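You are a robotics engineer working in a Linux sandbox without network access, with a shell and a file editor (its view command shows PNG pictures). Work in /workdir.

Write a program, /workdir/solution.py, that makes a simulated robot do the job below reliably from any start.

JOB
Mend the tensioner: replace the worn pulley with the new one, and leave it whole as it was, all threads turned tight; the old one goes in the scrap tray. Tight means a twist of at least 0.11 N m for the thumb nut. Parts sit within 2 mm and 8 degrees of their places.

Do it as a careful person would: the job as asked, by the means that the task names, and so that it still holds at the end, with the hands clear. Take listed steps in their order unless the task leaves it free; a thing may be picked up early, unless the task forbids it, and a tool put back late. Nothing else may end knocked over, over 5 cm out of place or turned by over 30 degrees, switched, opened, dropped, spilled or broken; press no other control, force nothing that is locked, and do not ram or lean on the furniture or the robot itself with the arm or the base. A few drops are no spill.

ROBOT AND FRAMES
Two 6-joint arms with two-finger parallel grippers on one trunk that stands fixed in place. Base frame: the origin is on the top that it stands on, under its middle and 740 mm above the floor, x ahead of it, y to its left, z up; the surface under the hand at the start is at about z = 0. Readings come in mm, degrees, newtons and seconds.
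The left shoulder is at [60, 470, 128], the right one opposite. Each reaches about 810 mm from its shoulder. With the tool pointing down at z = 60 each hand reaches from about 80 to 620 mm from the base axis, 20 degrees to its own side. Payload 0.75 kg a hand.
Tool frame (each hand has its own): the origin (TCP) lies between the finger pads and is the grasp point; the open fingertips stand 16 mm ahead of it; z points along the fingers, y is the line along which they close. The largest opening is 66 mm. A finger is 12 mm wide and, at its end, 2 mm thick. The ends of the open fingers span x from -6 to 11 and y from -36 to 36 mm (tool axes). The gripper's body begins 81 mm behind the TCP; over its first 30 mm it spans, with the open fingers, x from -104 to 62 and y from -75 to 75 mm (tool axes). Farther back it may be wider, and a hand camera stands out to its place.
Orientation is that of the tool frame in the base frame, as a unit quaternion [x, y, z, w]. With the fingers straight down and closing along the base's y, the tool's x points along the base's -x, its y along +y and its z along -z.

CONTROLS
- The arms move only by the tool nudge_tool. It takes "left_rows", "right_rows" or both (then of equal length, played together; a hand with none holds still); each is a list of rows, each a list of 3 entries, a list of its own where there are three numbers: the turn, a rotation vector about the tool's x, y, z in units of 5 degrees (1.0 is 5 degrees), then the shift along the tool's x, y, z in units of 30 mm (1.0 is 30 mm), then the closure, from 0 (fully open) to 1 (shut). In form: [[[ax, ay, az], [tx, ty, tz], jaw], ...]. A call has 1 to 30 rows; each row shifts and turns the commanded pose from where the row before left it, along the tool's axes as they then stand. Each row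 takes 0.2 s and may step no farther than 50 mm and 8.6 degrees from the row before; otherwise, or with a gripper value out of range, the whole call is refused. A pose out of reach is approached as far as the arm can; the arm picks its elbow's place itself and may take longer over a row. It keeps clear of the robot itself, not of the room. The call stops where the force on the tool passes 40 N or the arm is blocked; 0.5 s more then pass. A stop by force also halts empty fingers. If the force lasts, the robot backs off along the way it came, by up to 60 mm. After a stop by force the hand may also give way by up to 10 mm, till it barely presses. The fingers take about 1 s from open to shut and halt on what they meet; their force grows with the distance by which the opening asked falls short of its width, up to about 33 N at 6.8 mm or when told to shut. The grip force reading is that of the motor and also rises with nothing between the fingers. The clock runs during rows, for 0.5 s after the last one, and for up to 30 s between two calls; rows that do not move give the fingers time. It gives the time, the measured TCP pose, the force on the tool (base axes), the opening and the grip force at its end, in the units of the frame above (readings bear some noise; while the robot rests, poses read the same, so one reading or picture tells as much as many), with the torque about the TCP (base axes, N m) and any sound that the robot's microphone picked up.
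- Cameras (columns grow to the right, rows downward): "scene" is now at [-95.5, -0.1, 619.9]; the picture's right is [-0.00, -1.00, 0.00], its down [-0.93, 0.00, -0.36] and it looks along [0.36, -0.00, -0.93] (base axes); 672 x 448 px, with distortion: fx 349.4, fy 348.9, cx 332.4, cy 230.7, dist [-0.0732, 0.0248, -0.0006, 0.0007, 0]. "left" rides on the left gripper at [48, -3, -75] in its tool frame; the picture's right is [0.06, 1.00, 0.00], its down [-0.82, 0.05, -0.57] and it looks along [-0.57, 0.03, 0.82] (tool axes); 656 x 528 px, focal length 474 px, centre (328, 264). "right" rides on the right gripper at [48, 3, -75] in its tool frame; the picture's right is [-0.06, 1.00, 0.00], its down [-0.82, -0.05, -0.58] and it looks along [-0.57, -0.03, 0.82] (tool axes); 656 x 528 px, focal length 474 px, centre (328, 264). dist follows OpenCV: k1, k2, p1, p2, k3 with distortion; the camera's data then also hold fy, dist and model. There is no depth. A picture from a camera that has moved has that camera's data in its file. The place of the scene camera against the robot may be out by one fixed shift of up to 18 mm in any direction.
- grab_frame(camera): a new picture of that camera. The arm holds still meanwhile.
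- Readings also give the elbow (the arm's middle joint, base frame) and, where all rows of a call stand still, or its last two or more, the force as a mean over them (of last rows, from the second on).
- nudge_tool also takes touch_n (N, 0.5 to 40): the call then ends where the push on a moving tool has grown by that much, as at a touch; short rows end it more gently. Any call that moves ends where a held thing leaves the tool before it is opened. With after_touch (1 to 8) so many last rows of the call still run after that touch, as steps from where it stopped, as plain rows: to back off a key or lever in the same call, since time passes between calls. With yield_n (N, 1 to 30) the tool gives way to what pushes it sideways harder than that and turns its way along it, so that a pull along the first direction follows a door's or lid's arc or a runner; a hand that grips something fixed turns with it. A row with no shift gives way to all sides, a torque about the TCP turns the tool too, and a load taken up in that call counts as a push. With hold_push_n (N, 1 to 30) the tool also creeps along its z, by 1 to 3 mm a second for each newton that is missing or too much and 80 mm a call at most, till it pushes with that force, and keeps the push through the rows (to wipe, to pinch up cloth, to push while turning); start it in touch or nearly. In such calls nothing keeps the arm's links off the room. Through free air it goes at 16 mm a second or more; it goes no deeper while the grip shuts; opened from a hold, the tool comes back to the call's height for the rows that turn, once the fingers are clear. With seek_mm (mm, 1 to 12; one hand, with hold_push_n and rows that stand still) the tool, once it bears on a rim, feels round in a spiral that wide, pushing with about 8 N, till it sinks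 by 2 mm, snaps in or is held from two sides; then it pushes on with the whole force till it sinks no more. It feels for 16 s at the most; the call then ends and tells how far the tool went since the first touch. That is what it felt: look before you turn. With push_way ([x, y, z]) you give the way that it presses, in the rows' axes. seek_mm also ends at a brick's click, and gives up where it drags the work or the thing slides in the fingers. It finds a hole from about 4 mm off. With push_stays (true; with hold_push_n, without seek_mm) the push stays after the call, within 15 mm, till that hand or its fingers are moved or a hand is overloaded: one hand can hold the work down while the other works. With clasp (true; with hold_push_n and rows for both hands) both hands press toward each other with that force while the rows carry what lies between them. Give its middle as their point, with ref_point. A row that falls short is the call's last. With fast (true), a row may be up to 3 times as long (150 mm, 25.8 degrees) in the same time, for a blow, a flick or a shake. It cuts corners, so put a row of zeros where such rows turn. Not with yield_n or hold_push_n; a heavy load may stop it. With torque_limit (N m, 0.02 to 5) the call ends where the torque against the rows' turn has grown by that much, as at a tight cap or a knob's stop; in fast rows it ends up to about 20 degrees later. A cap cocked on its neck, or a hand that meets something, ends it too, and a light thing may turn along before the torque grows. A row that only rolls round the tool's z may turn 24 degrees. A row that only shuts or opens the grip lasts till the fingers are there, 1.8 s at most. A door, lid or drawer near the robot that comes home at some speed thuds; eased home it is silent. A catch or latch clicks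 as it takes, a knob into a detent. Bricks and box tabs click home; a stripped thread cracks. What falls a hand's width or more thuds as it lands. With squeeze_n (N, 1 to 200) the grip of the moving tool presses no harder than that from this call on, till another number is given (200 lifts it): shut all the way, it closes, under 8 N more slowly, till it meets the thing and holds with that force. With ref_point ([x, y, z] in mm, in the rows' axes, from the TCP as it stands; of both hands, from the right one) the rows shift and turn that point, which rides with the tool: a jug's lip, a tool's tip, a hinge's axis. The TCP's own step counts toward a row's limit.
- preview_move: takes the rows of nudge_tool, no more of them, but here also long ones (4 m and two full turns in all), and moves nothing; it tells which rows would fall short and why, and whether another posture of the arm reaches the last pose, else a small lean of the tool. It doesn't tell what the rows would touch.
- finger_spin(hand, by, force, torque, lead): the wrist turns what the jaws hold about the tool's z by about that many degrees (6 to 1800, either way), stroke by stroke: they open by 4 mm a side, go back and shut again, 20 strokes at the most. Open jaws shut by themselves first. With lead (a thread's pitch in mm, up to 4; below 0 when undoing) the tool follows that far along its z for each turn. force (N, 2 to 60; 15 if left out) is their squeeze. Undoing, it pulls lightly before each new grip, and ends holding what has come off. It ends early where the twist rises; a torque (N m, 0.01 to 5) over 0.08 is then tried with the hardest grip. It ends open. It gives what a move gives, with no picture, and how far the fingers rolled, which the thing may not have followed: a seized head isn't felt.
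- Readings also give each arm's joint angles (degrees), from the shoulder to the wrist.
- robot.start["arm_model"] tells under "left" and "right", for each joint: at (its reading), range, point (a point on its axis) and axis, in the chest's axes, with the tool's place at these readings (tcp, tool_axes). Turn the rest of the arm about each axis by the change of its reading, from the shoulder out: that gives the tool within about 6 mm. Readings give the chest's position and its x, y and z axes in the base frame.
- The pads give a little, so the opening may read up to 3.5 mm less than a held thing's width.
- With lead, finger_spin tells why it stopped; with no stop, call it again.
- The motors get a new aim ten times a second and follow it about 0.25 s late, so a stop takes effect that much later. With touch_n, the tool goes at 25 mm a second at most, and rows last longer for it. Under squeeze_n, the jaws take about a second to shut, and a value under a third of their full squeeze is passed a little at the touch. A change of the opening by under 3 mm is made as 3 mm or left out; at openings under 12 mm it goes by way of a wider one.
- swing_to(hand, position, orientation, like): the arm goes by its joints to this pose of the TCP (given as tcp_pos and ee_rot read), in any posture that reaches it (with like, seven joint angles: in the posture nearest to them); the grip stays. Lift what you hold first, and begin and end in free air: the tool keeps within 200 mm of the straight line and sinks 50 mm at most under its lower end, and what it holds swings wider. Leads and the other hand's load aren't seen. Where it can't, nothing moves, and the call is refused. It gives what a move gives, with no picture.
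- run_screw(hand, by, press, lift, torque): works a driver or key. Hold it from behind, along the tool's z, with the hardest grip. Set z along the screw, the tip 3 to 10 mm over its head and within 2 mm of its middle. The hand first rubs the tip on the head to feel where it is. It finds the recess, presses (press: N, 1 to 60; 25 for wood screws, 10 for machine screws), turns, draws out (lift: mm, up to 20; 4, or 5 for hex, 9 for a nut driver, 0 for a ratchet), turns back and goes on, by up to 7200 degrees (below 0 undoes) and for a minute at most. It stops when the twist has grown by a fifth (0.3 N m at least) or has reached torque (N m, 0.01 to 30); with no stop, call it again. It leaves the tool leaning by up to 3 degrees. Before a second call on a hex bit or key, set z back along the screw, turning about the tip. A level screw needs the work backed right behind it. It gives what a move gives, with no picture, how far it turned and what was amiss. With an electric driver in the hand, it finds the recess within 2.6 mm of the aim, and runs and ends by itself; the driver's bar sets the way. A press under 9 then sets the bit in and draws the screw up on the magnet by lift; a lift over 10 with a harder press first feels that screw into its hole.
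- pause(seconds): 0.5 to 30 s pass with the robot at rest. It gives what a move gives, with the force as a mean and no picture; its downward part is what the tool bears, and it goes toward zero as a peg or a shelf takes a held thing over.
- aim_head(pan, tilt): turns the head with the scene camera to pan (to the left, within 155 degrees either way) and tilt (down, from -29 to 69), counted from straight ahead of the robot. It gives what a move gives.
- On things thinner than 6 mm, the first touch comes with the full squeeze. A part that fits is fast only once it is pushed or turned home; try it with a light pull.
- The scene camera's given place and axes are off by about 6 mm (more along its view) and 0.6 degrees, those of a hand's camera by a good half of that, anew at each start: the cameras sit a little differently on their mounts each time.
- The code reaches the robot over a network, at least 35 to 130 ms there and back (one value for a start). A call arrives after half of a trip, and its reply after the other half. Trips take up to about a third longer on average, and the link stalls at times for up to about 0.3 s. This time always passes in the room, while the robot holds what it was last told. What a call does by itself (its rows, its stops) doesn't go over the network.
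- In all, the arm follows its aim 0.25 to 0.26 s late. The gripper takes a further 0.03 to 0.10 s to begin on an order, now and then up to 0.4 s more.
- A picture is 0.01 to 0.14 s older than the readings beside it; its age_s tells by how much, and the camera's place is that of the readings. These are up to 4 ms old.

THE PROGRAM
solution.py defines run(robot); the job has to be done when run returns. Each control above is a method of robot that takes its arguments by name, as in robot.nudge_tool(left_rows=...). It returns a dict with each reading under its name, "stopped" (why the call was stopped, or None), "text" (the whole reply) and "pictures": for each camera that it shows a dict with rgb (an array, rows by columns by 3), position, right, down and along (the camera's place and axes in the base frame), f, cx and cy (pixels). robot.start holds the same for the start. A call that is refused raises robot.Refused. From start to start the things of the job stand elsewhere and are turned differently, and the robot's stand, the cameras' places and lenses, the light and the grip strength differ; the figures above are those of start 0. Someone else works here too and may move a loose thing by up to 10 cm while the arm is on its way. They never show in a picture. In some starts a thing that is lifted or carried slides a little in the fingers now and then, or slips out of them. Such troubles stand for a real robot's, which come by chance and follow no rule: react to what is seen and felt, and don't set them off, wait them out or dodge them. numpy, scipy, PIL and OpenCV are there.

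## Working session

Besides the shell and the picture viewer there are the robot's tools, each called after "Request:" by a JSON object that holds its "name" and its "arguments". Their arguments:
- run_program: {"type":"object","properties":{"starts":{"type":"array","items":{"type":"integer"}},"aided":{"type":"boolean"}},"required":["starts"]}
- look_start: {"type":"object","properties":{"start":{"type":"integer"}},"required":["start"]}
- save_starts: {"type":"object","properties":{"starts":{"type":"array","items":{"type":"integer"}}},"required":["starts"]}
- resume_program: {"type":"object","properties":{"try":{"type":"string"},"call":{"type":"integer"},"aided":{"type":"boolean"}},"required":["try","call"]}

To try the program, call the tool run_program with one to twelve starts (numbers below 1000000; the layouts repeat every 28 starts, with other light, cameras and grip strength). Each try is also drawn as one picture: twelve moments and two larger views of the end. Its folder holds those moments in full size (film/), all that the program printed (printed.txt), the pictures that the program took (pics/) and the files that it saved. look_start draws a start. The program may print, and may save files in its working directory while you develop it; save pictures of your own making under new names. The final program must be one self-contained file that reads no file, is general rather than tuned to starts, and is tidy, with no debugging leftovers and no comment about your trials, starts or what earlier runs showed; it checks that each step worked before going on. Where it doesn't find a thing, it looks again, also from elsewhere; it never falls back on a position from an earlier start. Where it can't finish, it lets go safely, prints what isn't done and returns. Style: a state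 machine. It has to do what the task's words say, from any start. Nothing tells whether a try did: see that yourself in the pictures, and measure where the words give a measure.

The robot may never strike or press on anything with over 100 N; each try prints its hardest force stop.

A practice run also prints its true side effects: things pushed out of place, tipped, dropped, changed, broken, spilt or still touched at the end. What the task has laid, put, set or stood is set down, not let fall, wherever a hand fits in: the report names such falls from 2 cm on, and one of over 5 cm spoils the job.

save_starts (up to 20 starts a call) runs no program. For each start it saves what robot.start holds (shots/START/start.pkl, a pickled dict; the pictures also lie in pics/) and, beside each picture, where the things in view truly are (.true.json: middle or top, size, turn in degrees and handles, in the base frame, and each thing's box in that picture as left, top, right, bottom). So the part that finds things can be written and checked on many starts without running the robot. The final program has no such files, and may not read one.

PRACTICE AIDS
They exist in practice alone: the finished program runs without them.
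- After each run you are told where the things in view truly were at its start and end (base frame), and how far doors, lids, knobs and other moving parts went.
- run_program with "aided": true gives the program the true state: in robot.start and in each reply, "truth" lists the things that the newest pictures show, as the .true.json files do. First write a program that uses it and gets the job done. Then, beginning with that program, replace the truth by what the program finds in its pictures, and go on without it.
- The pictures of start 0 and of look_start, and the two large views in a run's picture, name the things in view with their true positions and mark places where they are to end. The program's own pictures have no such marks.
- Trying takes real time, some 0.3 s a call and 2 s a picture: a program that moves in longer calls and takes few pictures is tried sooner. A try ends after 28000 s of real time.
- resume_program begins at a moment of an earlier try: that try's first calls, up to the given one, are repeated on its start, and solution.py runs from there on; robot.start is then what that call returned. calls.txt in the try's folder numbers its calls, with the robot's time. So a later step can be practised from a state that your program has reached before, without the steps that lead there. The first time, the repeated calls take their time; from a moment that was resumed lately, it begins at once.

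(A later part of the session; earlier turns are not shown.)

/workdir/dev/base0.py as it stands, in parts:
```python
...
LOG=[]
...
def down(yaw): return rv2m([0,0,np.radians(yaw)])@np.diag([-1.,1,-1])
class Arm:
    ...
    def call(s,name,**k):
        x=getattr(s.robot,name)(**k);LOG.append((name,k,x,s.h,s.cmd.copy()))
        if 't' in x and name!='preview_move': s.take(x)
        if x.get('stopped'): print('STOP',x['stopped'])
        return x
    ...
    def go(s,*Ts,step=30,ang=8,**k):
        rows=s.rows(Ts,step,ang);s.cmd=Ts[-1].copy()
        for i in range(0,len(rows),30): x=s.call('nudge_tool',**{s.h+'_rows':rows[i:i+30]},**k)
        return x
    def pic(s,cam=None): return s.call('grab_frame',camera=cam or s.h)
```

View /tmp/a.png

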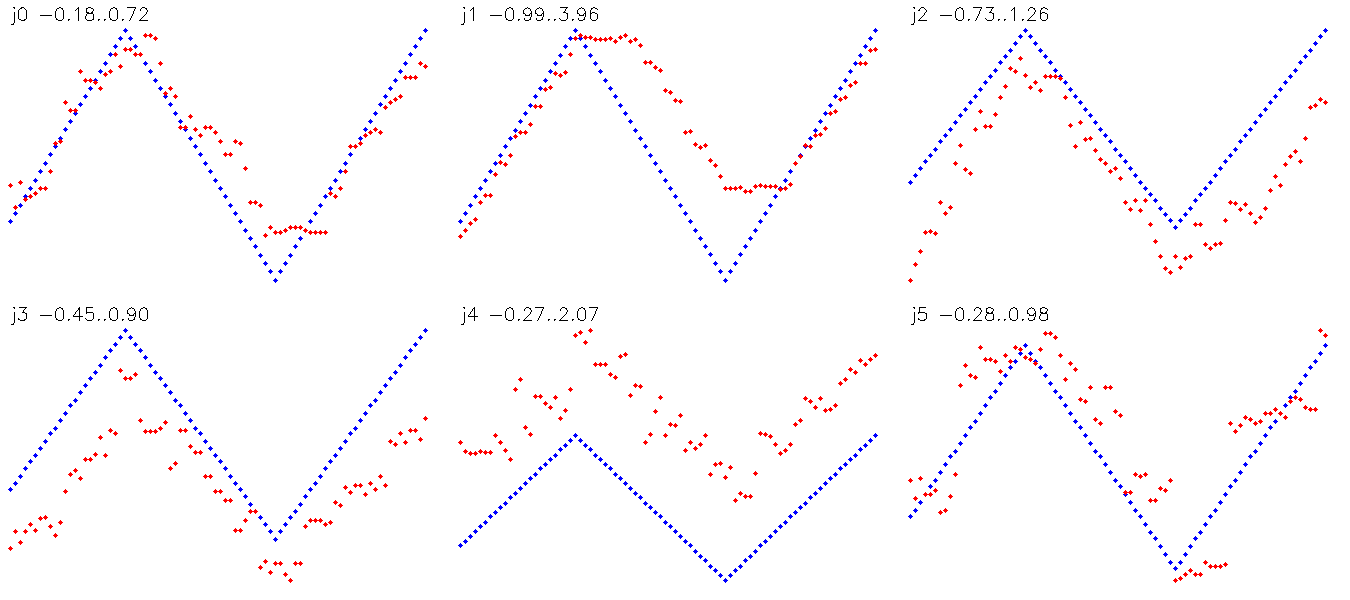

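```bash
cd /workdir
cat > dev/ld.py <<'E'
import pickle,numpy as np,cv2
from scipy.spatial.transform import Rotation as Rot
np.set_printoptions(precision=2,suppress=True,linewidth=200)
def TT(R=np.eye(3),p=(0,0,0)):
    T=np.eye(4);T[:3,:3]=R;T[:3,3]=p;return T
def load(path):
    L=pickle.load(open(path,'rb'));out=[];r=None
    for e in L:
        n,k,x=e[:3]
        if 't' in x: r=x
        if n=='grab_frame' and k['camera']!='scene':
            h=k['camera'];p=x['pictures'][h]
            C=TT(Rot.from_matrix(np.c_[p['right'],p['down'],p['along']]).as_matrix(),p['position'])
            out.append(dict(rgb=p['rgb'],C=C,T=TT(Rot.from_quat(r[h+'_ee_rot']).as_matrix(),r[h+'_tcp_pos']),q=np.array(r[h+'_joint angles'])[[0,1,3,4,5,6]],open=r[h+'_opening'],h=h,truth=x.get('truth')))
    return out
def sheet(ims,cols,path,scale=1):
    ims=list(ims)
    while len(ims)%cols: ims.append(ims[0]*0)
    m=np.vstack([np.hstack(ims[i:i+cols]) for i in range(0,len(ims),cols)])
    if scale!=1: m=cv2.resize(m,None,fx=scale,fy=scale,interpolation=cv2.INTER_AREA if scale<1 else cv2.INTER_CUBIC)
    cv2.imwrite(path,m[:,:,::-1])
E
cd dev; python3 -c "
from ld import *
V=load('../runs/004_start0/log.pkl');print(len(V))
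sheet([cv2.putText(v['rgb'].copy(),str(i),(10,500),0,2,(255,255,0),3) for i,v in enumerate(V)][11:],7,'/tmp/a.png',.38)
"
```

```text
45
```

View /tmp/a.png

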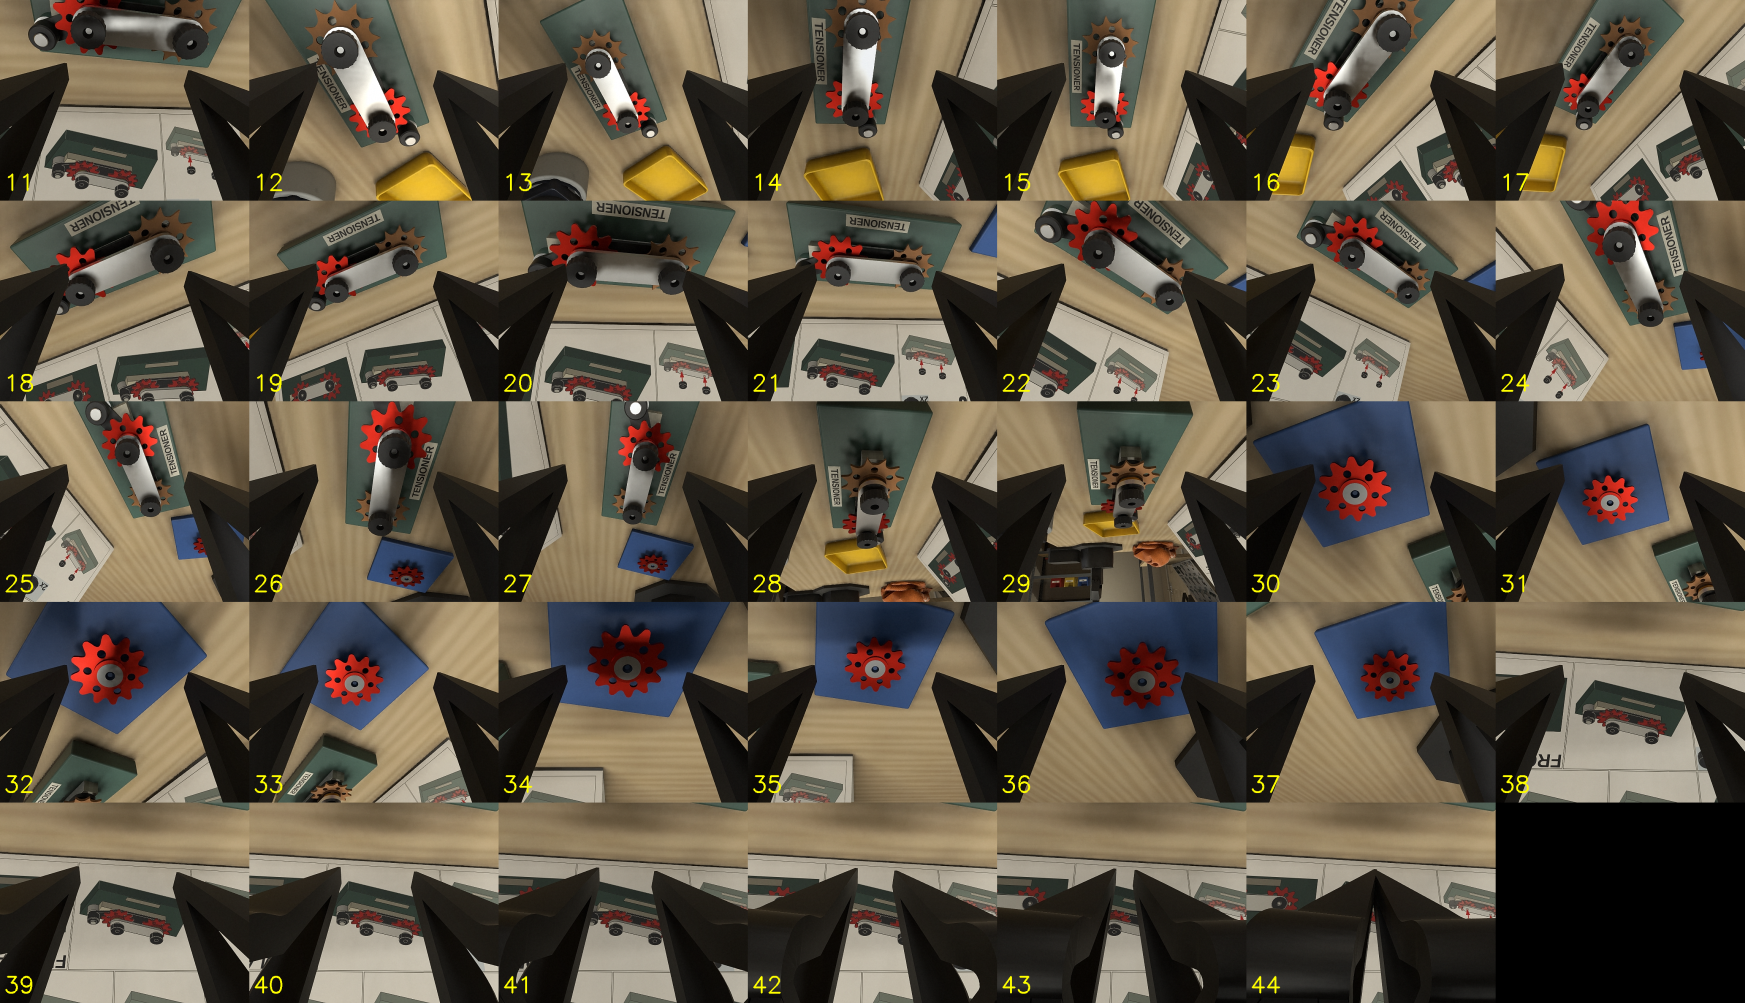

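```bash
cd /workdir/dev; python3 -c "
from ld import *
V=load('../runs/004_start0/log.pkl')
def g(a): return (255*(a/255.)**.6).astype(np.uint8)
def crop(a,x,y,w,h,s): 
    b=cv2.resize(g(a[y:y+h,x:x+w]),None,fx=s,fy=s,interpolation=cv2.INTER_CUBIC);return b
top=np.hstack([crop(V[29]['rgb'],240,60,220,220,3),crop(V[41]['rgb'],210,150,220,220,3)])
rows=[]
for h in ('left','right'):
  r=[]
  for s in (0,7,28,35,5,10,22,25,14,33,38):
    st=pickle.load(open(f'../shots/{s}/start.pkl','rb'))
    a=st['pictures'][h]['rgb']
    b=np.vstack([crop(a,135,140,60,100,2),crop(a,465,140,60,100,2)]);b[::40]=(0,255,0);b[:,::40]=(0,255,0);r.append(b)
  rows.append(np.hstack(r))
sheet([np.vstack([top]+rows)],1,'/tmp/a.png')
"
```

```text
(no output)
```

View /tmp/a.png

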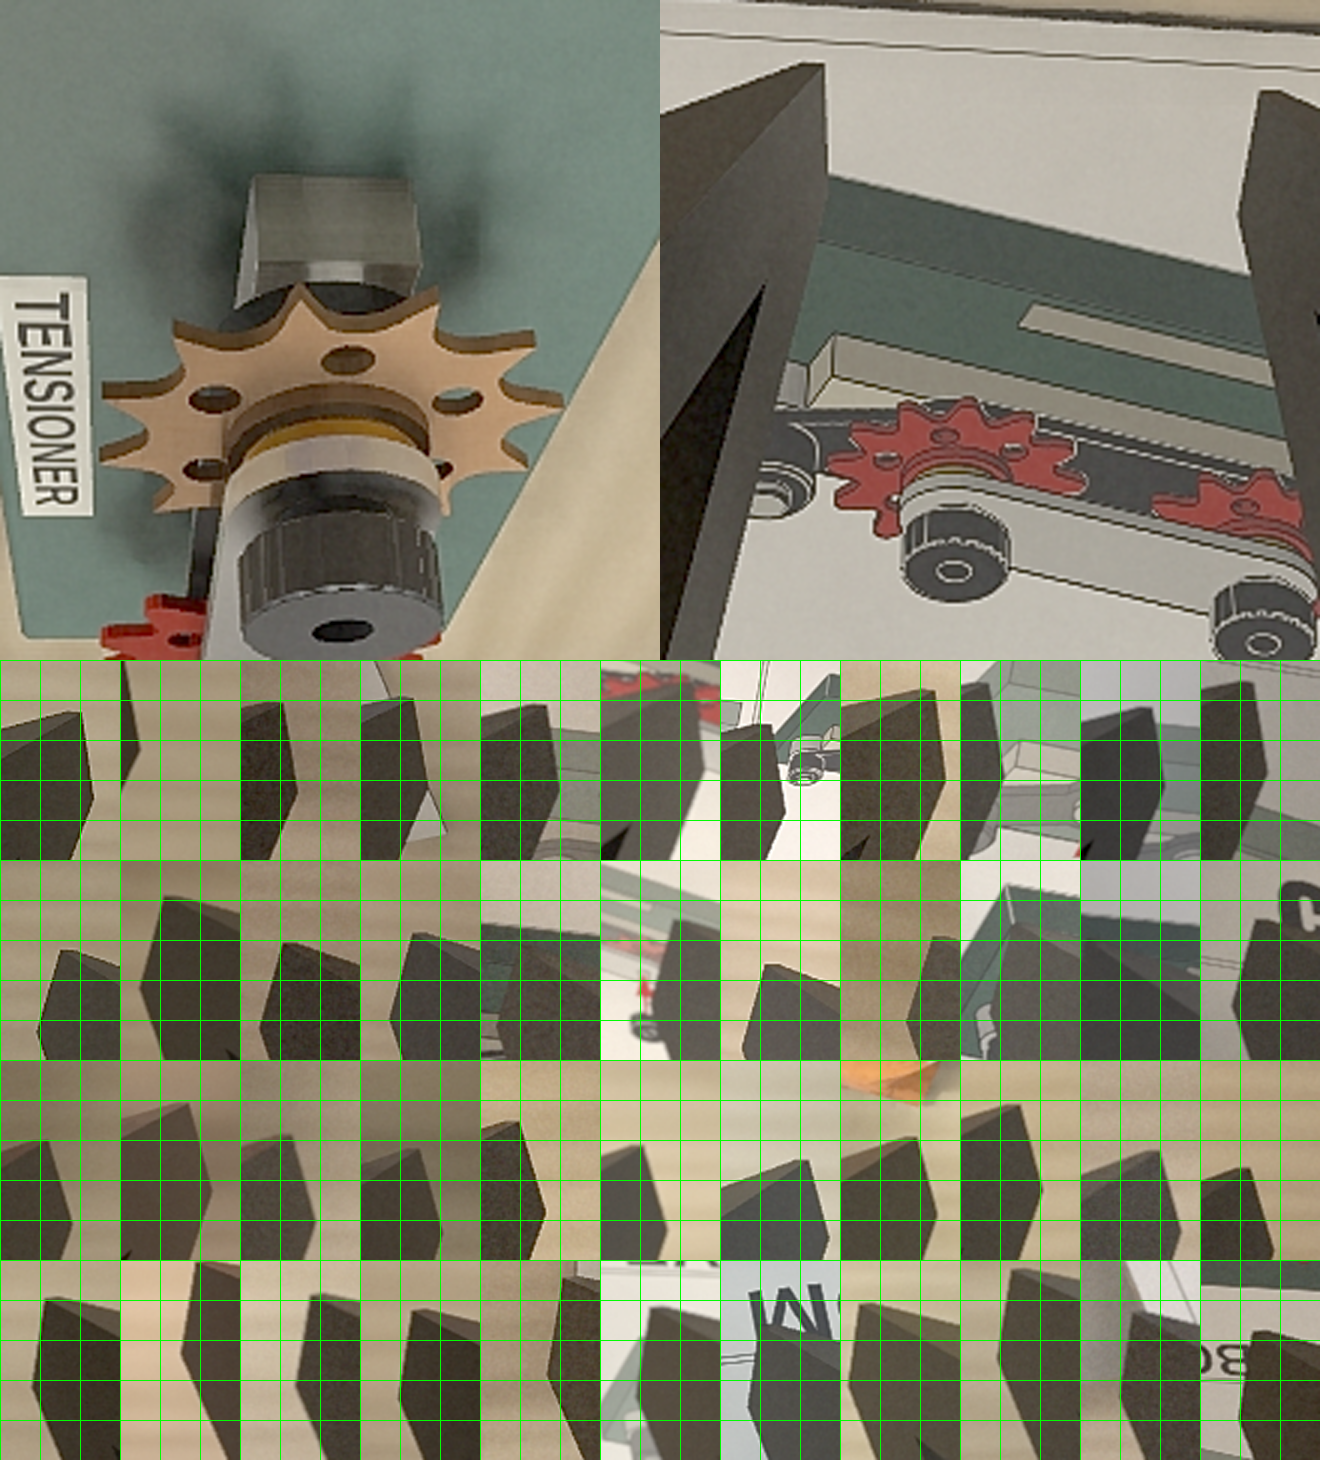

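```bash
cd /workdir/dev; cat > fing.py <<'E'
from ld import *
from scipy.optimize import least_squares
V=load('../runs/004_start0/log.pkl')
Ks=np.array([np.linalg.inv(v['T'])@v['C'] for v in V]);K=TT(Rot.from_matrix(Ks[:,:3,:3]).mean().as_matrix(),Ks[:,:3,3].mean(0))
np.set_printoptions(precision=4)
print(K,Ks[:,:3,3].std(0))
for h in ('left','right'):
    Ks=[]
    for s in range(40):
        st=pickle.load(open(f'../shots/{s}/start.pkl','rb'));p=st['pictures'][h]
        Ks.append(np.linalg.inv(TT(Rot.from_quat(st[h+'_ee_rot']).as_matrix(),st[h+'_tcp_pos']))@TT(np.c_[p['right'],p['down'],p['along']],p['position']))
    Ks=np.array(Ks);print(h,Ks.mean(0),Ks[:,:3,3].std(0),Rot.from_matrix(Ks[:,:3,:3]).mean().as_rotvec())
np.set_printoptions(precision=2)
Ki=np.linalg.inv(K)
def pr(P):
    X=P@Ki[:3,:3].T+Ki[:3,3];return X[:,:2]/X[:,2:]*473.8+[327.5,263.5]
def line(g,a,b,R):
    for it in range(3):
        t=np.linspace(.12,.88,40)[:,None];u=a+(b-a)*t;d=(b-a)/np.linalg.norm(b-a);n=np.array([-d[1],d[0]])
        s=np.arange(-R,R+.01,.25);m=(u[:,None]+s[None,:,None]*n).astype(np.float32)
        p=cv2.remap(g,m[...,0],m[...,1],cv2.INTER_CUBIC);k=np.abs(np.gradient(p,axis=1)).argmax(1);o=s[k]
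        c=least_squares(lambda c:c[0]+c[1]*t[:,0]-o,[np.median(o),0],loss='cauchy',f_scale=.5).x
        a,b=a+n*c[0],b+n*(c[0]+c[1]);R=2
    return a,b
for v in V[38:]:
    g=v['rgb'].astype(np.float32).mean(2);m=(cv2.GaussianBlur(g,(0,0),.7)<60).astype(np.uint8)
    m=cv2.morphologyEx(m,cv2.MORPH_OPEN,np.ones((3,3)))
    cs,_=cv2.findContours(m,cv2.RETR_EXTERNAL,cv2.CHAIN_APPROX_NONE)
    print(v['open'],[cv2.approxPolyDP(c,1.5,True)[:,0].tolist() for c in cs if cv2.contourArea(c)>15000 and v['open'] in (66.1,0.0)])
v=V[35];g=v['rgb'].astype(np.float32).mean(2);m=(cv2.GaussianBlur(g,(0,0),.7)<60).astype(np.uint8);m[:160]=0
cs,_=cv2.findContours(m,cv2.RETR_EXTERNAL,cv2.CHAIN_APPROX_NONE)
print([cv2.approxPolyDP(c,1.2,True)[:,0].tolist() for c in cs if cv2.contourArea(c)>15000])
print(pr(np.array([[6,-33,16],[-6,-33,16],[6,33,16],[-6,33,16.]])))
sheet([(255*(V[i]['rgb']/255)**.6).astype(np.uint8) for i in (39,41,42)],3,'/tmp/a.png')
E
python3 fing.py
```

```text
[[  0.0604  -0.8166  -0.574   48.5077]
 [  0.9982   0.0502   0.0336  -3.8767]
 [  0.0013  -0.575    0.8182 -74.5553]
 [  0.       0.       0.       1.    ]] [0.1326 0.1927 0.1683]
left [[  0.0598  -0.8169  -0.5737  48.3372]
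 [  0.9982   0.0488   0.0346  -3.9396]
 [ -0.0003  -0.5747   0.8184 -74.3818]
 [  0.       0.       0.       1.    ]] [0.5126 0.167  0.653 ] [-0.49   -0.4611  1.4597]
right [[ -0.06    -0.8169  -0.5737  47.4457]
 [  0.9982  -0.0491  -0.0344   2.8303]
 [ -0.0001  -0.5747   0.8183 -74.0521]
 [  0.       0.       0.       1.    ]] [0.1752 0.1434 0.1674] [-0.4687 -0.4977  1.5747]
66.1 [[[212, 267], [210, 293], [228, 296], [229, 275], [233, 270], [245, 267], [259, 270], [269, 259], [432, 299], [435, 301], [435, 316], [433, 318], [432, 310], [423, 311], [418, 308], [415, 309], [412, 305], [404, 305], [336, 288], [336, 291], [339, 292], [332, 294], [333, 286], [318, 284], [317, 287], [314, 281], [297, 284], [289, 283], [287, 285], [241, 285], [235, 287], [230, 295], [230, 304], [241, 303], [240, 306], [233, 308], [230, 306], [231, 315], [236, 318], [236, 311], [238, 309], [247, 308], [251, 309], [253, 317], [256, 317], [258, 312], [254, 308], [240, 302], [246, 301], [260, 305], [260, 296], [252, 289], [272, 288], [272, 290], [260, 290], [262, 305], [266, 306], [268, 303], [268, 307], [273, 308], [268, 312], [268, 316], [280, 317], [282, 319], [281, 326], [283, 327], [288, 326], [288, 323], [284, 322], [285, 319], [288, 319], [285, 313], [298, 305], [308, 303], [311, 306], [327, 309], [326, 304], [328, 303], [329, 310], [343, 313], [343, 309], [348, 311], [351, 307], [350, 315], [368, 320], [374, 318], [375, 321], [378, 319], [380, 323], [418, 332], [426, 338], [428, 346], [434, 342], [435, 347], [441, 344], [443, 346], [440, 349], [458, 353], [462, 352], [498, 286], [497, 268], [540, 393], [534, 399], [533, 412], [536, 413], [543, 407], [546, 409], [536, 417], [536, 425], [543, 433], [555, 437], [558, 442], [582, 513], [584, 527], [655, 527], [655, 393], [596, 318], [598, 317],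 [655, 363], [655, 239], [502, 185], [496, 185], [484, 223], [484, 228], [496, 261], [495, 264], [262, 207], [260, 227], [258, 227], [259, 211], [257, 211]], [[174, 166], [159, 168], [68, 193], [0, 190], [0, 195], [43, 198], [0, 210], [0, 353], [22, 336], [26, 337], [0, 366], [0, 527], [59, 527], [94, 434], [104, 424], [106, 418], [105, 406], [130, 341], [132, 339], [170, 340], [187, 200], [179, 198]]]
52.8 []
39.9 []
30.1 []
19.9 []
10.1 []
0.0 [[[655, 305], [576, 307], [343, 179], [342, 176], [333, 176], [273, 209], [262, 208], [260, 215], [257, 212], [248, 222], [183, 256], [180, 254], [186, 202], [0, 193], [0, 198], [91, 202], [90, 215], [87, 220], [0, 216], [0, 238], [58, 241], [56, 235], [58, 232], [71, 236], [70, 241], [82, 242], [80, 237], [73, 235], [79, 229], [86, 233], [84, 244], [88, 244], [88, 238], [93, 239], [97, 231], [98, 236], [103, 237], [91, 242], [91, 245], [102, 246], [108, 261], [116, 262], [116, 269], [112, 271], [108, 268], [105, 275], [97, 281], [96, 279], [101, 276], [105, 268], [103, 255], [95, 249], [81, 249], [74, 253], [68, 261], [69, 278], [57, 279], [40, 286], [0, 284], [0, 527], [299, 527], [303, 500], [302, 485], [307, 449], [310, 442], [309, 432], [314, 410], [314, 394], [318, 382], [318, 367], [324, 342], [327, 312], [329, 311], [329, 305], [334, 299], [337, 300], [344, 346], [362, 527], [655, 527]]]
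[[[495, 185], [485, 219], [484, 228], [586, 527], [655, 527], [655, 393], [598, 321], [600, 319], [655, 364], [655, 239], [501, 185]], [[175, 166], [166, 166], [89, 186], [85, 178], [84, 168], [78, 160], [0, 160], [0, 183], [55, 187], [60, 193], [55, 196], [0, 210], [0, 354], [25, 335], [26, 336], [0, 366], [0, 527], [59, 527], [106, 405], [275, 405], [275, 401], [264, 400], [109, 399], [116, 377], [181, 210]]]
[[174.36 172.06]
 [181.17 222.57]
 [490.75 189.83]
 [476.98 238.14]]
```

View /tmp/a.png

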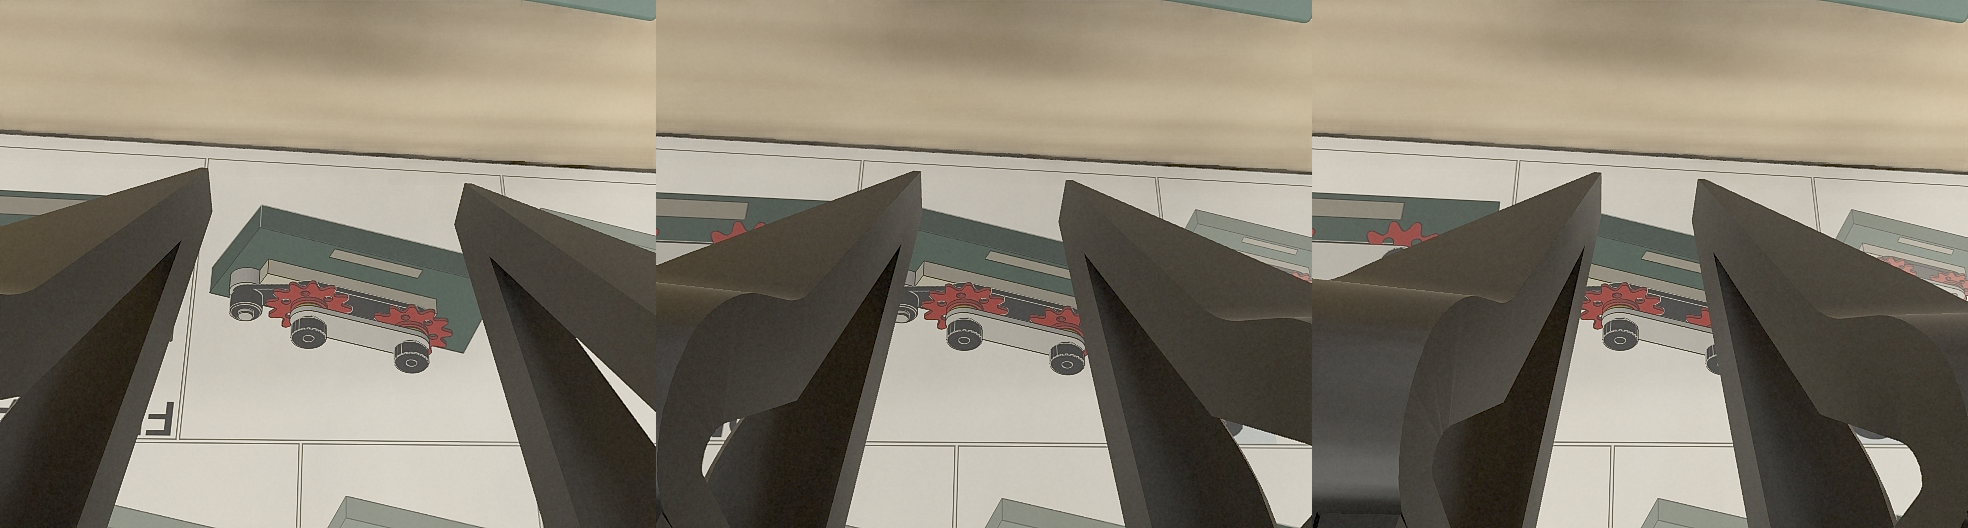

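```bash
cd /workdir; cat > dev/e3.py <<'E'
def run(robot):
    A={h:Arm(robot,h) for h in ('left','right')};rng=np.random.default_rng(0)
    for h,s in (('left',1),('right',-1)):
        a=A[h];a.cmd[:3,:3]=down(0)
        a.go(TT(down(0),[290,s*430,220]))
        for j in (.7,.4,0):
            a.jaw=j;a.go(a.cmd,a.cmd,a.cmd);a.pic()
    a.call('aim_head',pan=0,tilt=68);x=a.pic('scene')
    T={t['name']:t for t in x['truth']}
    c=np.array(T['tensioner arm']['centre']);yaw=T['tensioner arm']['yaw']
    for h,s in (('left',1),('right',-1)):
        a=A[h]
        for dy,z in ((0,150),(0,110),(45,120),(90,120)):
            R=down(yaw+90-s*90+s*dy);p=np.array([c[0],c[1],z])+R[:,0]*(z-75)*.55+[0,s*25,0]
            sh=np.array([60,s*470,z]);r=np.linalg.norm(p-sh);p=sh+(p-sh)*min(1,550/r)
            a.go(TT(R,p));a.go(a.cmd);a.pic()
        if h=='left':
            b=np.array(T['spare part board']['centre'])
            a.go(TT(down(-60),[b[0],b[1],120]))
            for z in (100,70):
                R=down(-60);a.go(TT(R,np.array([b[0],b[1],z])+R[:,0]*(z-30)*.3));a.go(a.cmd);a.pic()
        a.go(TT(down(0),[290,s*430,220]))
    pickle.dump(LOG,open('log.pkl','wb'))
E
cat dev/base0.py dev/e3.py > solution.py
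```

```text
(no output)
```

Request:
{"name": "run_program", "arguments": {"starts": [2,6,7,10,15,22,25,33], "aided": true}}

```text
start 2: the program ran to its end; ended at 52 s after 49 calls; force stops 0; side effects: none; picture: runs/006_start2/film.png
truly, at the start (base frame, mm): tensioner arm middle [151.0, 34.0, 33.0], turned -55.0 degrees; pulley middle [97.0, 238.0, 21.0], turned -103.0 degrees; pulley middle [171.0, 7.0, 45.0], turned -55.0 degrees; cage side plate middle [151.0, 34.0, 55.0], turned -55.0 degrees; thumb nut middle [132.0, 62.0, 64.0], turned -55.0 degrees; thumb nut middle [171.0, 7.0, 64.0], turned -55.0 degrees; worn pulley middle [132.0, 62.0, 45.0], turned -55.0 degrees; scrap tray top [106.0, -156.0, 4.0], turned -74.0 degrees; tensioner leaflet middle [388.0, 35.0, 133.0], turned -95.0 degrees; scrap tray middle [106.0, -156.0, 13.0], turned -74.0 degrees; spare part board middle [97.0, 238.0, 12.0], turned -103.0 degrees; orange t-shirt middle [304.0, -550.0, 30.0], its own corners (two of the hem, then the upper outer ends) [[226.0, -529.0, 2.0], [292.0, -579.0, 5.0], [291.0, -636.0, 1.0], [248.0, -461.0, 1.0]], the middle of its top edge [402.0, -575.0, 9.0], 18% lying open
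truly, at the end (base frame, mm): tensioner arm middle [151.0, 34.0, 33.0], turned -55.0 degrees; pulley middle [97.0, 238.0, 21.0], turned -103.0 degrees; pulley middle [171.0, 7.0, 45.0], turned -55.0 degrees; bearing cover middle [132.0, 62.0, 51.0], turned -55.0 degrees; cage side plate middle [151.0, 34.0, 55.0], turned -55.0 degrees; thumb nut middle [132.0, 62.0, 64.0], turned -55.0 degrees; thumb nut middle [171.0, 7.0, 64.0], turned -55.0 degrees; worn pulley middle [132.0, 62.0, 45.0], turned -55.0 degrees; scrap tray top [106.0, -156.0, 4.0], turned -74.0 degrees; orange t-shirt middle [304.0, -550.0, 30.0], its own corners (two of the hem, then the upper outer ends) [[226.0, -529.0, 2.0], [292.0, -579.0, 5.0], [291.0, -636.0, 1.0], [248.0, -461.0, 1.0]], the middle of its top edge [402.0, -575.0, 9.0], 18% lying open; spare part board middle [97.0, 238.0, 12.0], turned -103.0 degrees; scrap tray middle [106.0, -156.0, 13.0], turned -74.0 degrees; tensioner leaflet middle [388.0, 35.0, 133.0], turned -95.0 degrees

start 6: the program ran to its end; ended at 56 s after 49 calls; force stops 0; side effects: none; picture: runs/006_start6/film.png
truly, at the start (base frame, mm): tensioner arm middle [189.0, 71.0, 33.0], turned -82.0 degrees; pulley middle [68.0, 284.0, 21.0], turned -78.0 degrees; pulley middle [194.0, 38.0, 45.0], turned -82.0 degrees; cage side plate middle [189.0, 71.0, 55.0], turned -82.0 degrees; thumb nut middle [185.0, 105.0, 64.0], turned -82.0 degrees; thumb nut middle [194.0, 38.0, 64.0], turned -82.0 degrees; worn pulley middle [185.0, 105.0, 45.0], turned -82.0 degrees; scrap tray top [115.0, -132.0, 4.0], turned -86.0 degrees; tensioner leaflet middle [394.0, 91.0, 133.0], turned -100.0 degrees; scrap tray middle [115.0,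 -132.0, 13.0], turned -86.0 degrees; spare part board middle [68.0, 284.0, 12.0], turned -78.0 degrees
truly, at the end (base frame, mm): tensioner arm middle [189.0, 71.0, 33.0], turned -82.0 degrees; pulley middle [68.0, 284.0, 21.0], turned -78.0 degrees; pulley middle [194.0, 38.0, 45.0], turned -82.0 degrees; cage side plate middle [189.0, 71.0, 55.0], turned -82.0 degrees; thumb nut middle [185.0, 105.0, 64.0], turned -82.0 degrees; thumb nut middle [194.0, 38.0, 64.0], turned -82.0 degrees; worn pulley middle [185.0, 105.0, 45.0], turned -82.0 degrees; scrap tray top [115.0, -132.0, 4.0], turned -86.0 degrees; orange t-shirt middle [304.0, -450.0, 30.0], its own corners (two of the hem, then the upper outer ends) [[226.0, -429.0, 2.0], [292.0, -479.0, 5.0], [291.0, -536.0, 1.0], [248.0, -361.0, 1.0]], the middle of its top edge [402.0, -475.0, 9.0], 18% lying open; spare part board middle [68.0, 284.0, 12.0], turned -78.0 degrees; tensioner leaflet middle [394.0, 91.0, 133.0], turned -100.0 degrees; scrap tray middle [115.0, -132.0, 13.0], turned -86.0 degrees

start 7: the program ran to its end; ended at 49 s after 49 calls; force stops 0; side effects: none; picture: runs/006_start7/film.png
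truly, at the start (base frame, mm): tensioner arm middle [101.0, 101.0, 33.0], turned -89.0 degrees; pulley middle [152.0, 317.0, 21.0], turned -113.0 degrees; pulley middle [102.0, 67.0, 45.0], turned -89.0 degrees; cage side plate middle [101.0, 101.0, 55.0], turned -89.0 degrees; thumb nut middle [100.0, 135.0, 64.0], turned -89.0 degrees; thumb nut middle [102.0, 67.0, 64.0], turned -89.0 degrees; worn pulley middle [100.0, 135.0, 45.0], turned -89.0 degrees; scrap tray top [137.0, -104.0, 4.0], turned -87.0 degrees; orange t-shirt middle [303.0, -450.0, 30.0], its own corners (two of the hem, then the upper outer ends) [[226.0, -429.0, 2.0], [292.0, -479.0, 5.0], [291.0, -536.0, 1.0], [248.0, -361.0, 1.0]], the middle of its top edge [402.0, -475.0, 9.0], 18% lying open; spare part board middle [152.0, 317.0, 12.0], turned -113.0 degrees
truly, at the end (base frame, mm): tensioner arm middle [101.0, 101.0, 33.0], turned -89.0 degrees; pulley middle [152.0, 317.0, 21.0], turned -113.0 degrees; pulley middle [102.0, 67.0, 45.0], turned -89.0 degrees; cage side plate middle [101.0, 101.0, 55.0], turned -89.0 degrees; thumb nut middle [100.0, 135.0, 64.0], turned -89.0 degrees; thumb nut middle [102.0, 67.0, 64.0], turned -89.0 degrees; worn pulley middle [100.0, 135.0, 45.0], turned -89.0 degrees; scrap tray top [137.0, -104.0, 4.0], turned -87.0 degrees; orange t-shirt middle [303.0, -450.0, 30.0], its own corners (two of the hem, then the upper outer ends) [[226.0, -429.0, 2.0], [292.0, -479.0, 5.0], [291.0, -536.0, 1.0], [248.0, -361.0, 1.0]], the middle of its top edge [402.0, -475.0, 9.0], 18% lying open; spare part board middle [152.0, 317.0, 12.0], turned -113.0 degrees; tensioner leaflet middle [380.0, 60.0, 133.0], turned -78.0 degrees; scrap tray middle [137.0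, -104.0, 13.0], turned -87.0 degrees

start 10: the program ran to its end; ended at 50 s after 49 calls; force stops 0; side effects: none; picture: runs/006_start10/film.png
truly, at the start (base frame, mm): tensioner arm middle [188.0, -42.0, 33.0], turned -111.0 degrees; pulley middle [146.0, 168.0, 21.0], turned -86.0 degrees; pulley middle [176.0, -73.0, 45.0], turned -111.0 degrees; cage side plate middle [188.0, -42.0, 55.0], turned -111.0 degrees; thumb nut middle [200.0, -10.0, 64.0], turned -111.0 degrees; thumb nut middle [176.0, -73.0, 64.0], turned -111.0 degrees; worn pulley middle [200.0, -10.0, 45.0], turned -111.0 degrees; scrap tray top [110.0, -227.0, 4.0], turned -79.0 degrees; tensioner leaflet middle [392.0, -81.0, 133.0], turned -94.0 degrees; spare part board middle [146.0, 168.0, 12.0], turned -86.0 degrees; scrap tray middle [110.0, -227.0, 13.0], turned -79.0 degrees; orange t-shirt middle [304.0, -650.0, 30.0], its own corners (two of the hem, then the upper outer ends) [[226.0, -629.0, 2.0], [292.0, -679.0, 5.0], [291.0, -736.0, 1.0], [248.0, -561.0, 1.0]], the middle of its top edge [402.0, -675.0, 9.0], 18% lying open
truly, at the end (base frame, mm): tensioner arm middle [188.0, -42.0, 33.0], turned -111.0 degrees; pulley middle [146.0, 168.0, 21.0], turned -86.0 degrees; pulley middle [176.0, -73.0, 45.0], turned -111.0 degrees; cage side plate middle [188.0, -42.0, 55.0], turned -111.0 degrees; thumb nut middle [200.0, -10.0, 64.0], turned -111.0 degrees; thumb nut middle [176.0, -73.0, 64.0], turned -111.0 degrees; worn pulley middle [200.0, -10.0, 45.0], turned -111.0 degrees; scrap tray top [110.0, -227.0, 4.0], turned -79.0 degrees; orange t-shirt middle [304.0, -650.0, 30.0], its own corners (two of the hem, then the upper outer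 ends) [[226.0, -629.0, 2.0], [292.0, -679.0, 5.0], [291.0, -736.0, 1.0], [248.0, -561.0, 1.0]], the middle of its top edge [402.0, -675.0, 9.0], 18% lying open; scrap tray middle [110.0, -227.0, 13.0], turned -79.0 degrees; spare part board middle [146.0, 168.0, 12.0], turned -86.0 degrees; tensioner leaflet middle [392.0, -81.0, 133.0], turned -94.0 degrees

start 15: the program ran to its end; ended at 55 s after 49 calls; force stops 0; side effects: none; picture: runs/006_start15/film.png
truly, at the start (base frame, mm): tensioner arm middle [158.0, -5.0, 33.0], turned -137.0 degrees; pulley middle [137.0, 217.0, 21.0], turned -120.0 degrees; pulley middle [133.0, -28.0, 45.0], turned -137.0 degrees; cage side plate middle [158.0, -5.0, 55.0], turned -137.0 degrees; thumb nut middle [183.0, 18.0, 64.0], turned -137.0 degrees; thumb nut middle [133.0, -28.0, 64.0], turned -137.0 degrees; worn pulley middle [183.0, 18.0, 45.0], turned -137.0 degrees; scrap tray top [115.0, -227.0, 4.0], turned -65.0 degrees; tensioner leaflet middle [380.0, -13.0, 133.0], turned -92.0 degrees; scrap tray middle [115.0, -227.0, 13.0], turned -65.0 degrees; spare part board middle [137.0, 217.0, 12.0], turned -120.0 degrees; orange t-shirt middle [304.0, -550.0, 30.0], its own corners (two of the hem, then the upper outer ends) [[226.0, -529.0, 2.0], [292.0, -579.0, 5.0], [291.0, -636.0, 1.0], [248.0, -461.0, 1.0]], the middle of its top edge [402.0, -575.0, 9.0], 18% lying open
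truly, at the end (base frame, mm): tensioner arm middle [158.0, -5.0, 33.0], turned -137.0 degrees; pulley middle [137.0, 217.0, 21.0], turned -120.0 degrees; pulley middle [133.0, -28.0, 45.0], turned -137.0 degrees; cage side plate middle [158.0, -5.0, 55.0], turned -137.0 degrees; thumb nut middle [183.0, 18.0, 64.0], turned -137.0 degrees; thumb nut middle [133.0, -28.0, 64.0], turned -137.0 degrees; worn pulley middle [183.0, 18.0, 45.0], turned -137.0 degrees; scrap tray top [115.0, -227.0, 4.0], turned -65.0 degrees; orange t-shirt middle [304.0, -550.0, 30.0], its own corners (two of the hem, then the upper outer ends) [[226.0, -529.0, 2.0], [292.0, -579.0, 5.0], [291.0, -636.0, 1.0], [248.0, -461.0, 1.0]], the middle of its top edge [402.0, -575.0, 9.0], 18% lying open; scrap tray middle [115.0, -227.0, 13.0], turned -65.0 degrees; spare part board middle [137.0, 217.0, 12.0], turned -120.0 degrees; tensioner leaflet middle [380.0, -13.0, 133.0], turned -92.0 degrees

start 22: the program ran to its end; ended at 53 s after 49 calls; force stops 0; side effects: none; picture: runs/006_start22/film.png
truly, at the start (base frame, mm): tensioner arm middle [209.0, 91.0, 33.0], turned -93.0 degrees; pulley middle [148.0, 290.0, 21.0], turned -120.0 degrees; pulley middle [207.0, 57.0, 45.0], turned -93.0 degrees; cage side plate middle [209.0, 91.0, 55.0], turned -93.0 degrees; thumb nut middle [210.0, 125.0, 64.0], turned -93.0 degrees; thumb nut middle [207.0, 57.0, 64.0], turned -93.0 degrees; worn pulley middle [210.0, 125.0, 45.0], turned -93.0 degrees; scrap tray top [143.0, -139.0, 4.0], turned -85.0 degrees; tensioner leaflet middle [397.0, 82.0, 133.0], turned -84.0 degrees; scrap tray middle [143.0, -139.0, 13.0], turned -85.0 degrees; spare part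 board middle [148.0, 290.0, 12.0], turned -120.0 degrees; orange t-shirt middle [304.0, -450.0, 30.0], its own corners (two of the hem, then the upper outer ends) [[226.0, -429.0, 2.0], [292.0, -479.0, 5.0], [291.0, -536.0, 1.0], [248.0, -361.0, 1.0]], the middle of its top edge [402.0, -475.0, 9.0], 18% lying open
truly, at the end (base frame, mm): tensioner arm middle [209.0, 91.0, 33.0], turned -93.0 degrees; pulley middle [148.0, 290.0, 21.0], turned -120.0 degrees; pulley middle [207.0, 57.0, 45.0], turned -93.0 degrees; cage side plate middle [209.0, 91.0, 55.0], turned -93.0 degrees; thumb nut middle [210.0, 125.0, 64.0], turned -93.0 degrees; thumb nut middle [207.0, 57.0, 64.0], turned -93.0 degrees; worn pulley middle [210.0, 125.0, 45.0], turned -93.0 degrees; scrap tray top [143.0, -139.0, 4.0], turned -85.0 degrees; orange t-shirt middle [304.0, -450.0, 30.0], its own corners (two of the hem, then the upper outer ends) [[226.0, -429.0, 2.0], [292.0, -479.0, 5.0], [291.0, -536.0, 1.0], [248.0, -361.0, 1.0]], the middle of its top edge [402.0, -475.0, 9.0], 18% lying open; spare part board middle [148.0, 290.0, 12.0], turned -120.0 degrees; tensioner leaflet middle [397.0, 82.0, 133.0], turned -84.0 degrees; scrap tray middle [143.0, -139.0, 13.0], turned -85.0 degrees

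start 25: the program ran to its end; ended at 51 s after 49 calls; force stops 0; side effects: none; picture: runs/006_start25/film.png
truly, at the start (base frame, mm): tensioner arm middle [147.0, -79.0, 33.0], turned -50.0 degrees; pulley middle [63.0, 133.0, 21.0], turned -65.0 degrees; pulley middle [169.0, -106.0, 45.0], turned -50.0 degrees; cage side plate middle [147.0, -79.0, 55.0], turned -50.0 degrees; thumb nut middle [125.0, -53.0, 64.0], turned -50.0 degrees; thumb nut middle [169.0, -106.0, 64.0], turned -50.0 degrees; worn pulley middle [125.0, -53.0, 45.0], turned -50.0 degrees; scrap tray top [157.0, -283.0, 4.0], turned -71.0 degrees; orange t-shirt middle [304.0, -600.0, 30.0], its own corners (two of the hem, then the upper outer ends) [[226.0, -579.0, 2.0], [292.0, -629.0, 5.0], [291.0, -686.0, 1.0], [248.0, -511.0, 1.0]], the middle of its top edge [402.0, -625.0, 9.0], 18% lying open; scrap tray middle [157.0, -283.0, 13.0], turned -71.0 degrees
truly, at the end (base frame, mm): tensioner arm middle [147.0, -79.0, 33.0], turned -50.0 degrees; pulley middle [63.0, 133.0, 21.0], turned -65.0 degrees; pulley middle [169.0, -106.0, 45.0], turned -50.0 degrees; cage side plate middle [147.0, -79.0, 55.0], turned -50.0 degrees; thumb nut middle [125.0, -53.0, 64.0], turned -50.0 degrees; thumb nut middle [169.0, -106.0, 64.0], turned -50.0 degrees; worn pulley middle [125.0, -53.0, 45.0], turned -50.0 degrees; scrap tray top [157.0, -283.0, 4.0], turned -71.0 degrees; orange t-shirt middle [304.0, -600.0, 30.0], its own corners (two of the hem, then the upper outer ends) [[226.0, -579.0, 2.0], [292.0, -629.0, 5.0], [291.0, -686.0, 1.0], [248.0, -511.0, 1.0]], the middle of its top edge [402.0, -625.0, 9.0], 18% lying open; scrap tray middle [157.0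, -283.0, 13.0], turned -71.0 degrees; spare part board middle [63.0, 133.0, 12.0], turned -65.0 degrees

start 33: the program ran to its end; ended at 50 s after 49 calls; force stops 0; side effects: none; picture: runs/006_start33/film.png
truly, at the start (base frame, mm): tensioner arm middle [163.0, -25.0, 33.0], turned -84.0 degrees; pulley middle [121.0, 265.0, 21.0], turned -107.0 degrees; pulley middle [166.0, -59.0, 45.0], turned -84.0 degrees; cage side plate middle [163.0, -25.0, 55.0], turned -84.0 degrees; thumb nut middle [159.0, 8.0, 64.0], turned -84.0 degrees; thumb nut middle [166.0, -59.0, 64.0], turned -84.0 degrees; worn pulley middle [159.0, 8.0, 45.0], turned -84.0 degrees; scrap tray top [137.0, -231.0, 4.0], turned -77.0 degrees; tensioner leaflet middle [390.0, -30.0, 133.0], turned -84.0 degrees; orange t-shirt middle [304.0, -550.0, 30.0], its own corners (two of the hem, then the upper outer ends) [[226.0, -529.0, 2.0], [292.0, -579.0, 5.0], [291.0, -636.0, 1.0], [248.0, -461.0, 1.0]], the middle of its top edge [402.0, -575.0, 9.0], 18% lying open; scrap tray middle [137.0, -231.0, 13.0], turned -77.0 degrees; spare part board middle [121.0, 265.0, 12.0], turned -107.0 degrees
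truly, at the end (base frame, mm): tensioner arm middle [163.0, -25.0, 33.0], turned -84.0 degrees; pulley middle [121.0, 265.0, 21.0], turned -107.0 degrees; pulley middle [166.0, -59.0, 45.0], turned -84.0 degrees; cage side plate middle [163.0, -25.0, 55.0], turned -84.0 degrees; thumb nut middle [159.0, 8.0, 64.0], turned -84.0 degrees; thumb nut middle [166.0, -59.0, 64.0], turned -84.0 degrees; worn pulley middle [159.0, 8.0, 45.0], turned -84.0 degrees; scrap tray top [137.0, -231.0, 4.0], turned -77.0 degrees; orange t-shirt middle [304.0, -550.0, 30.0], its own corners (two of the hem, then the upper outer ends) [[226.0, -529.0, 2.0], [292.0, -579.0, 5.0], [291.0, -636.0, 1.0], [248.0, -461.0, 1.0]], the middle of its top edge [402.0, -575.0, 9.0], 18% lying open; spare part board middle [121.0, 265.0, 12.0], turned -107.0 degrees; scrap tray middle [137.0, -231.0, 13.0], turned -77.0 degrees; tensioner leaflet middle [390.0, -30.0, 133.0], turned -84.0 degrees
```

```bash
cd /workdir; ls runs; df -h . | tail -1
```

```text
003_start0
004_start0
005_start3
006_start10
006_start15
006_start2
006_start22
006_start25
006_start33
006_start6
006_start7
/dev/vda        252G  2.0G   80G   3% /
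```

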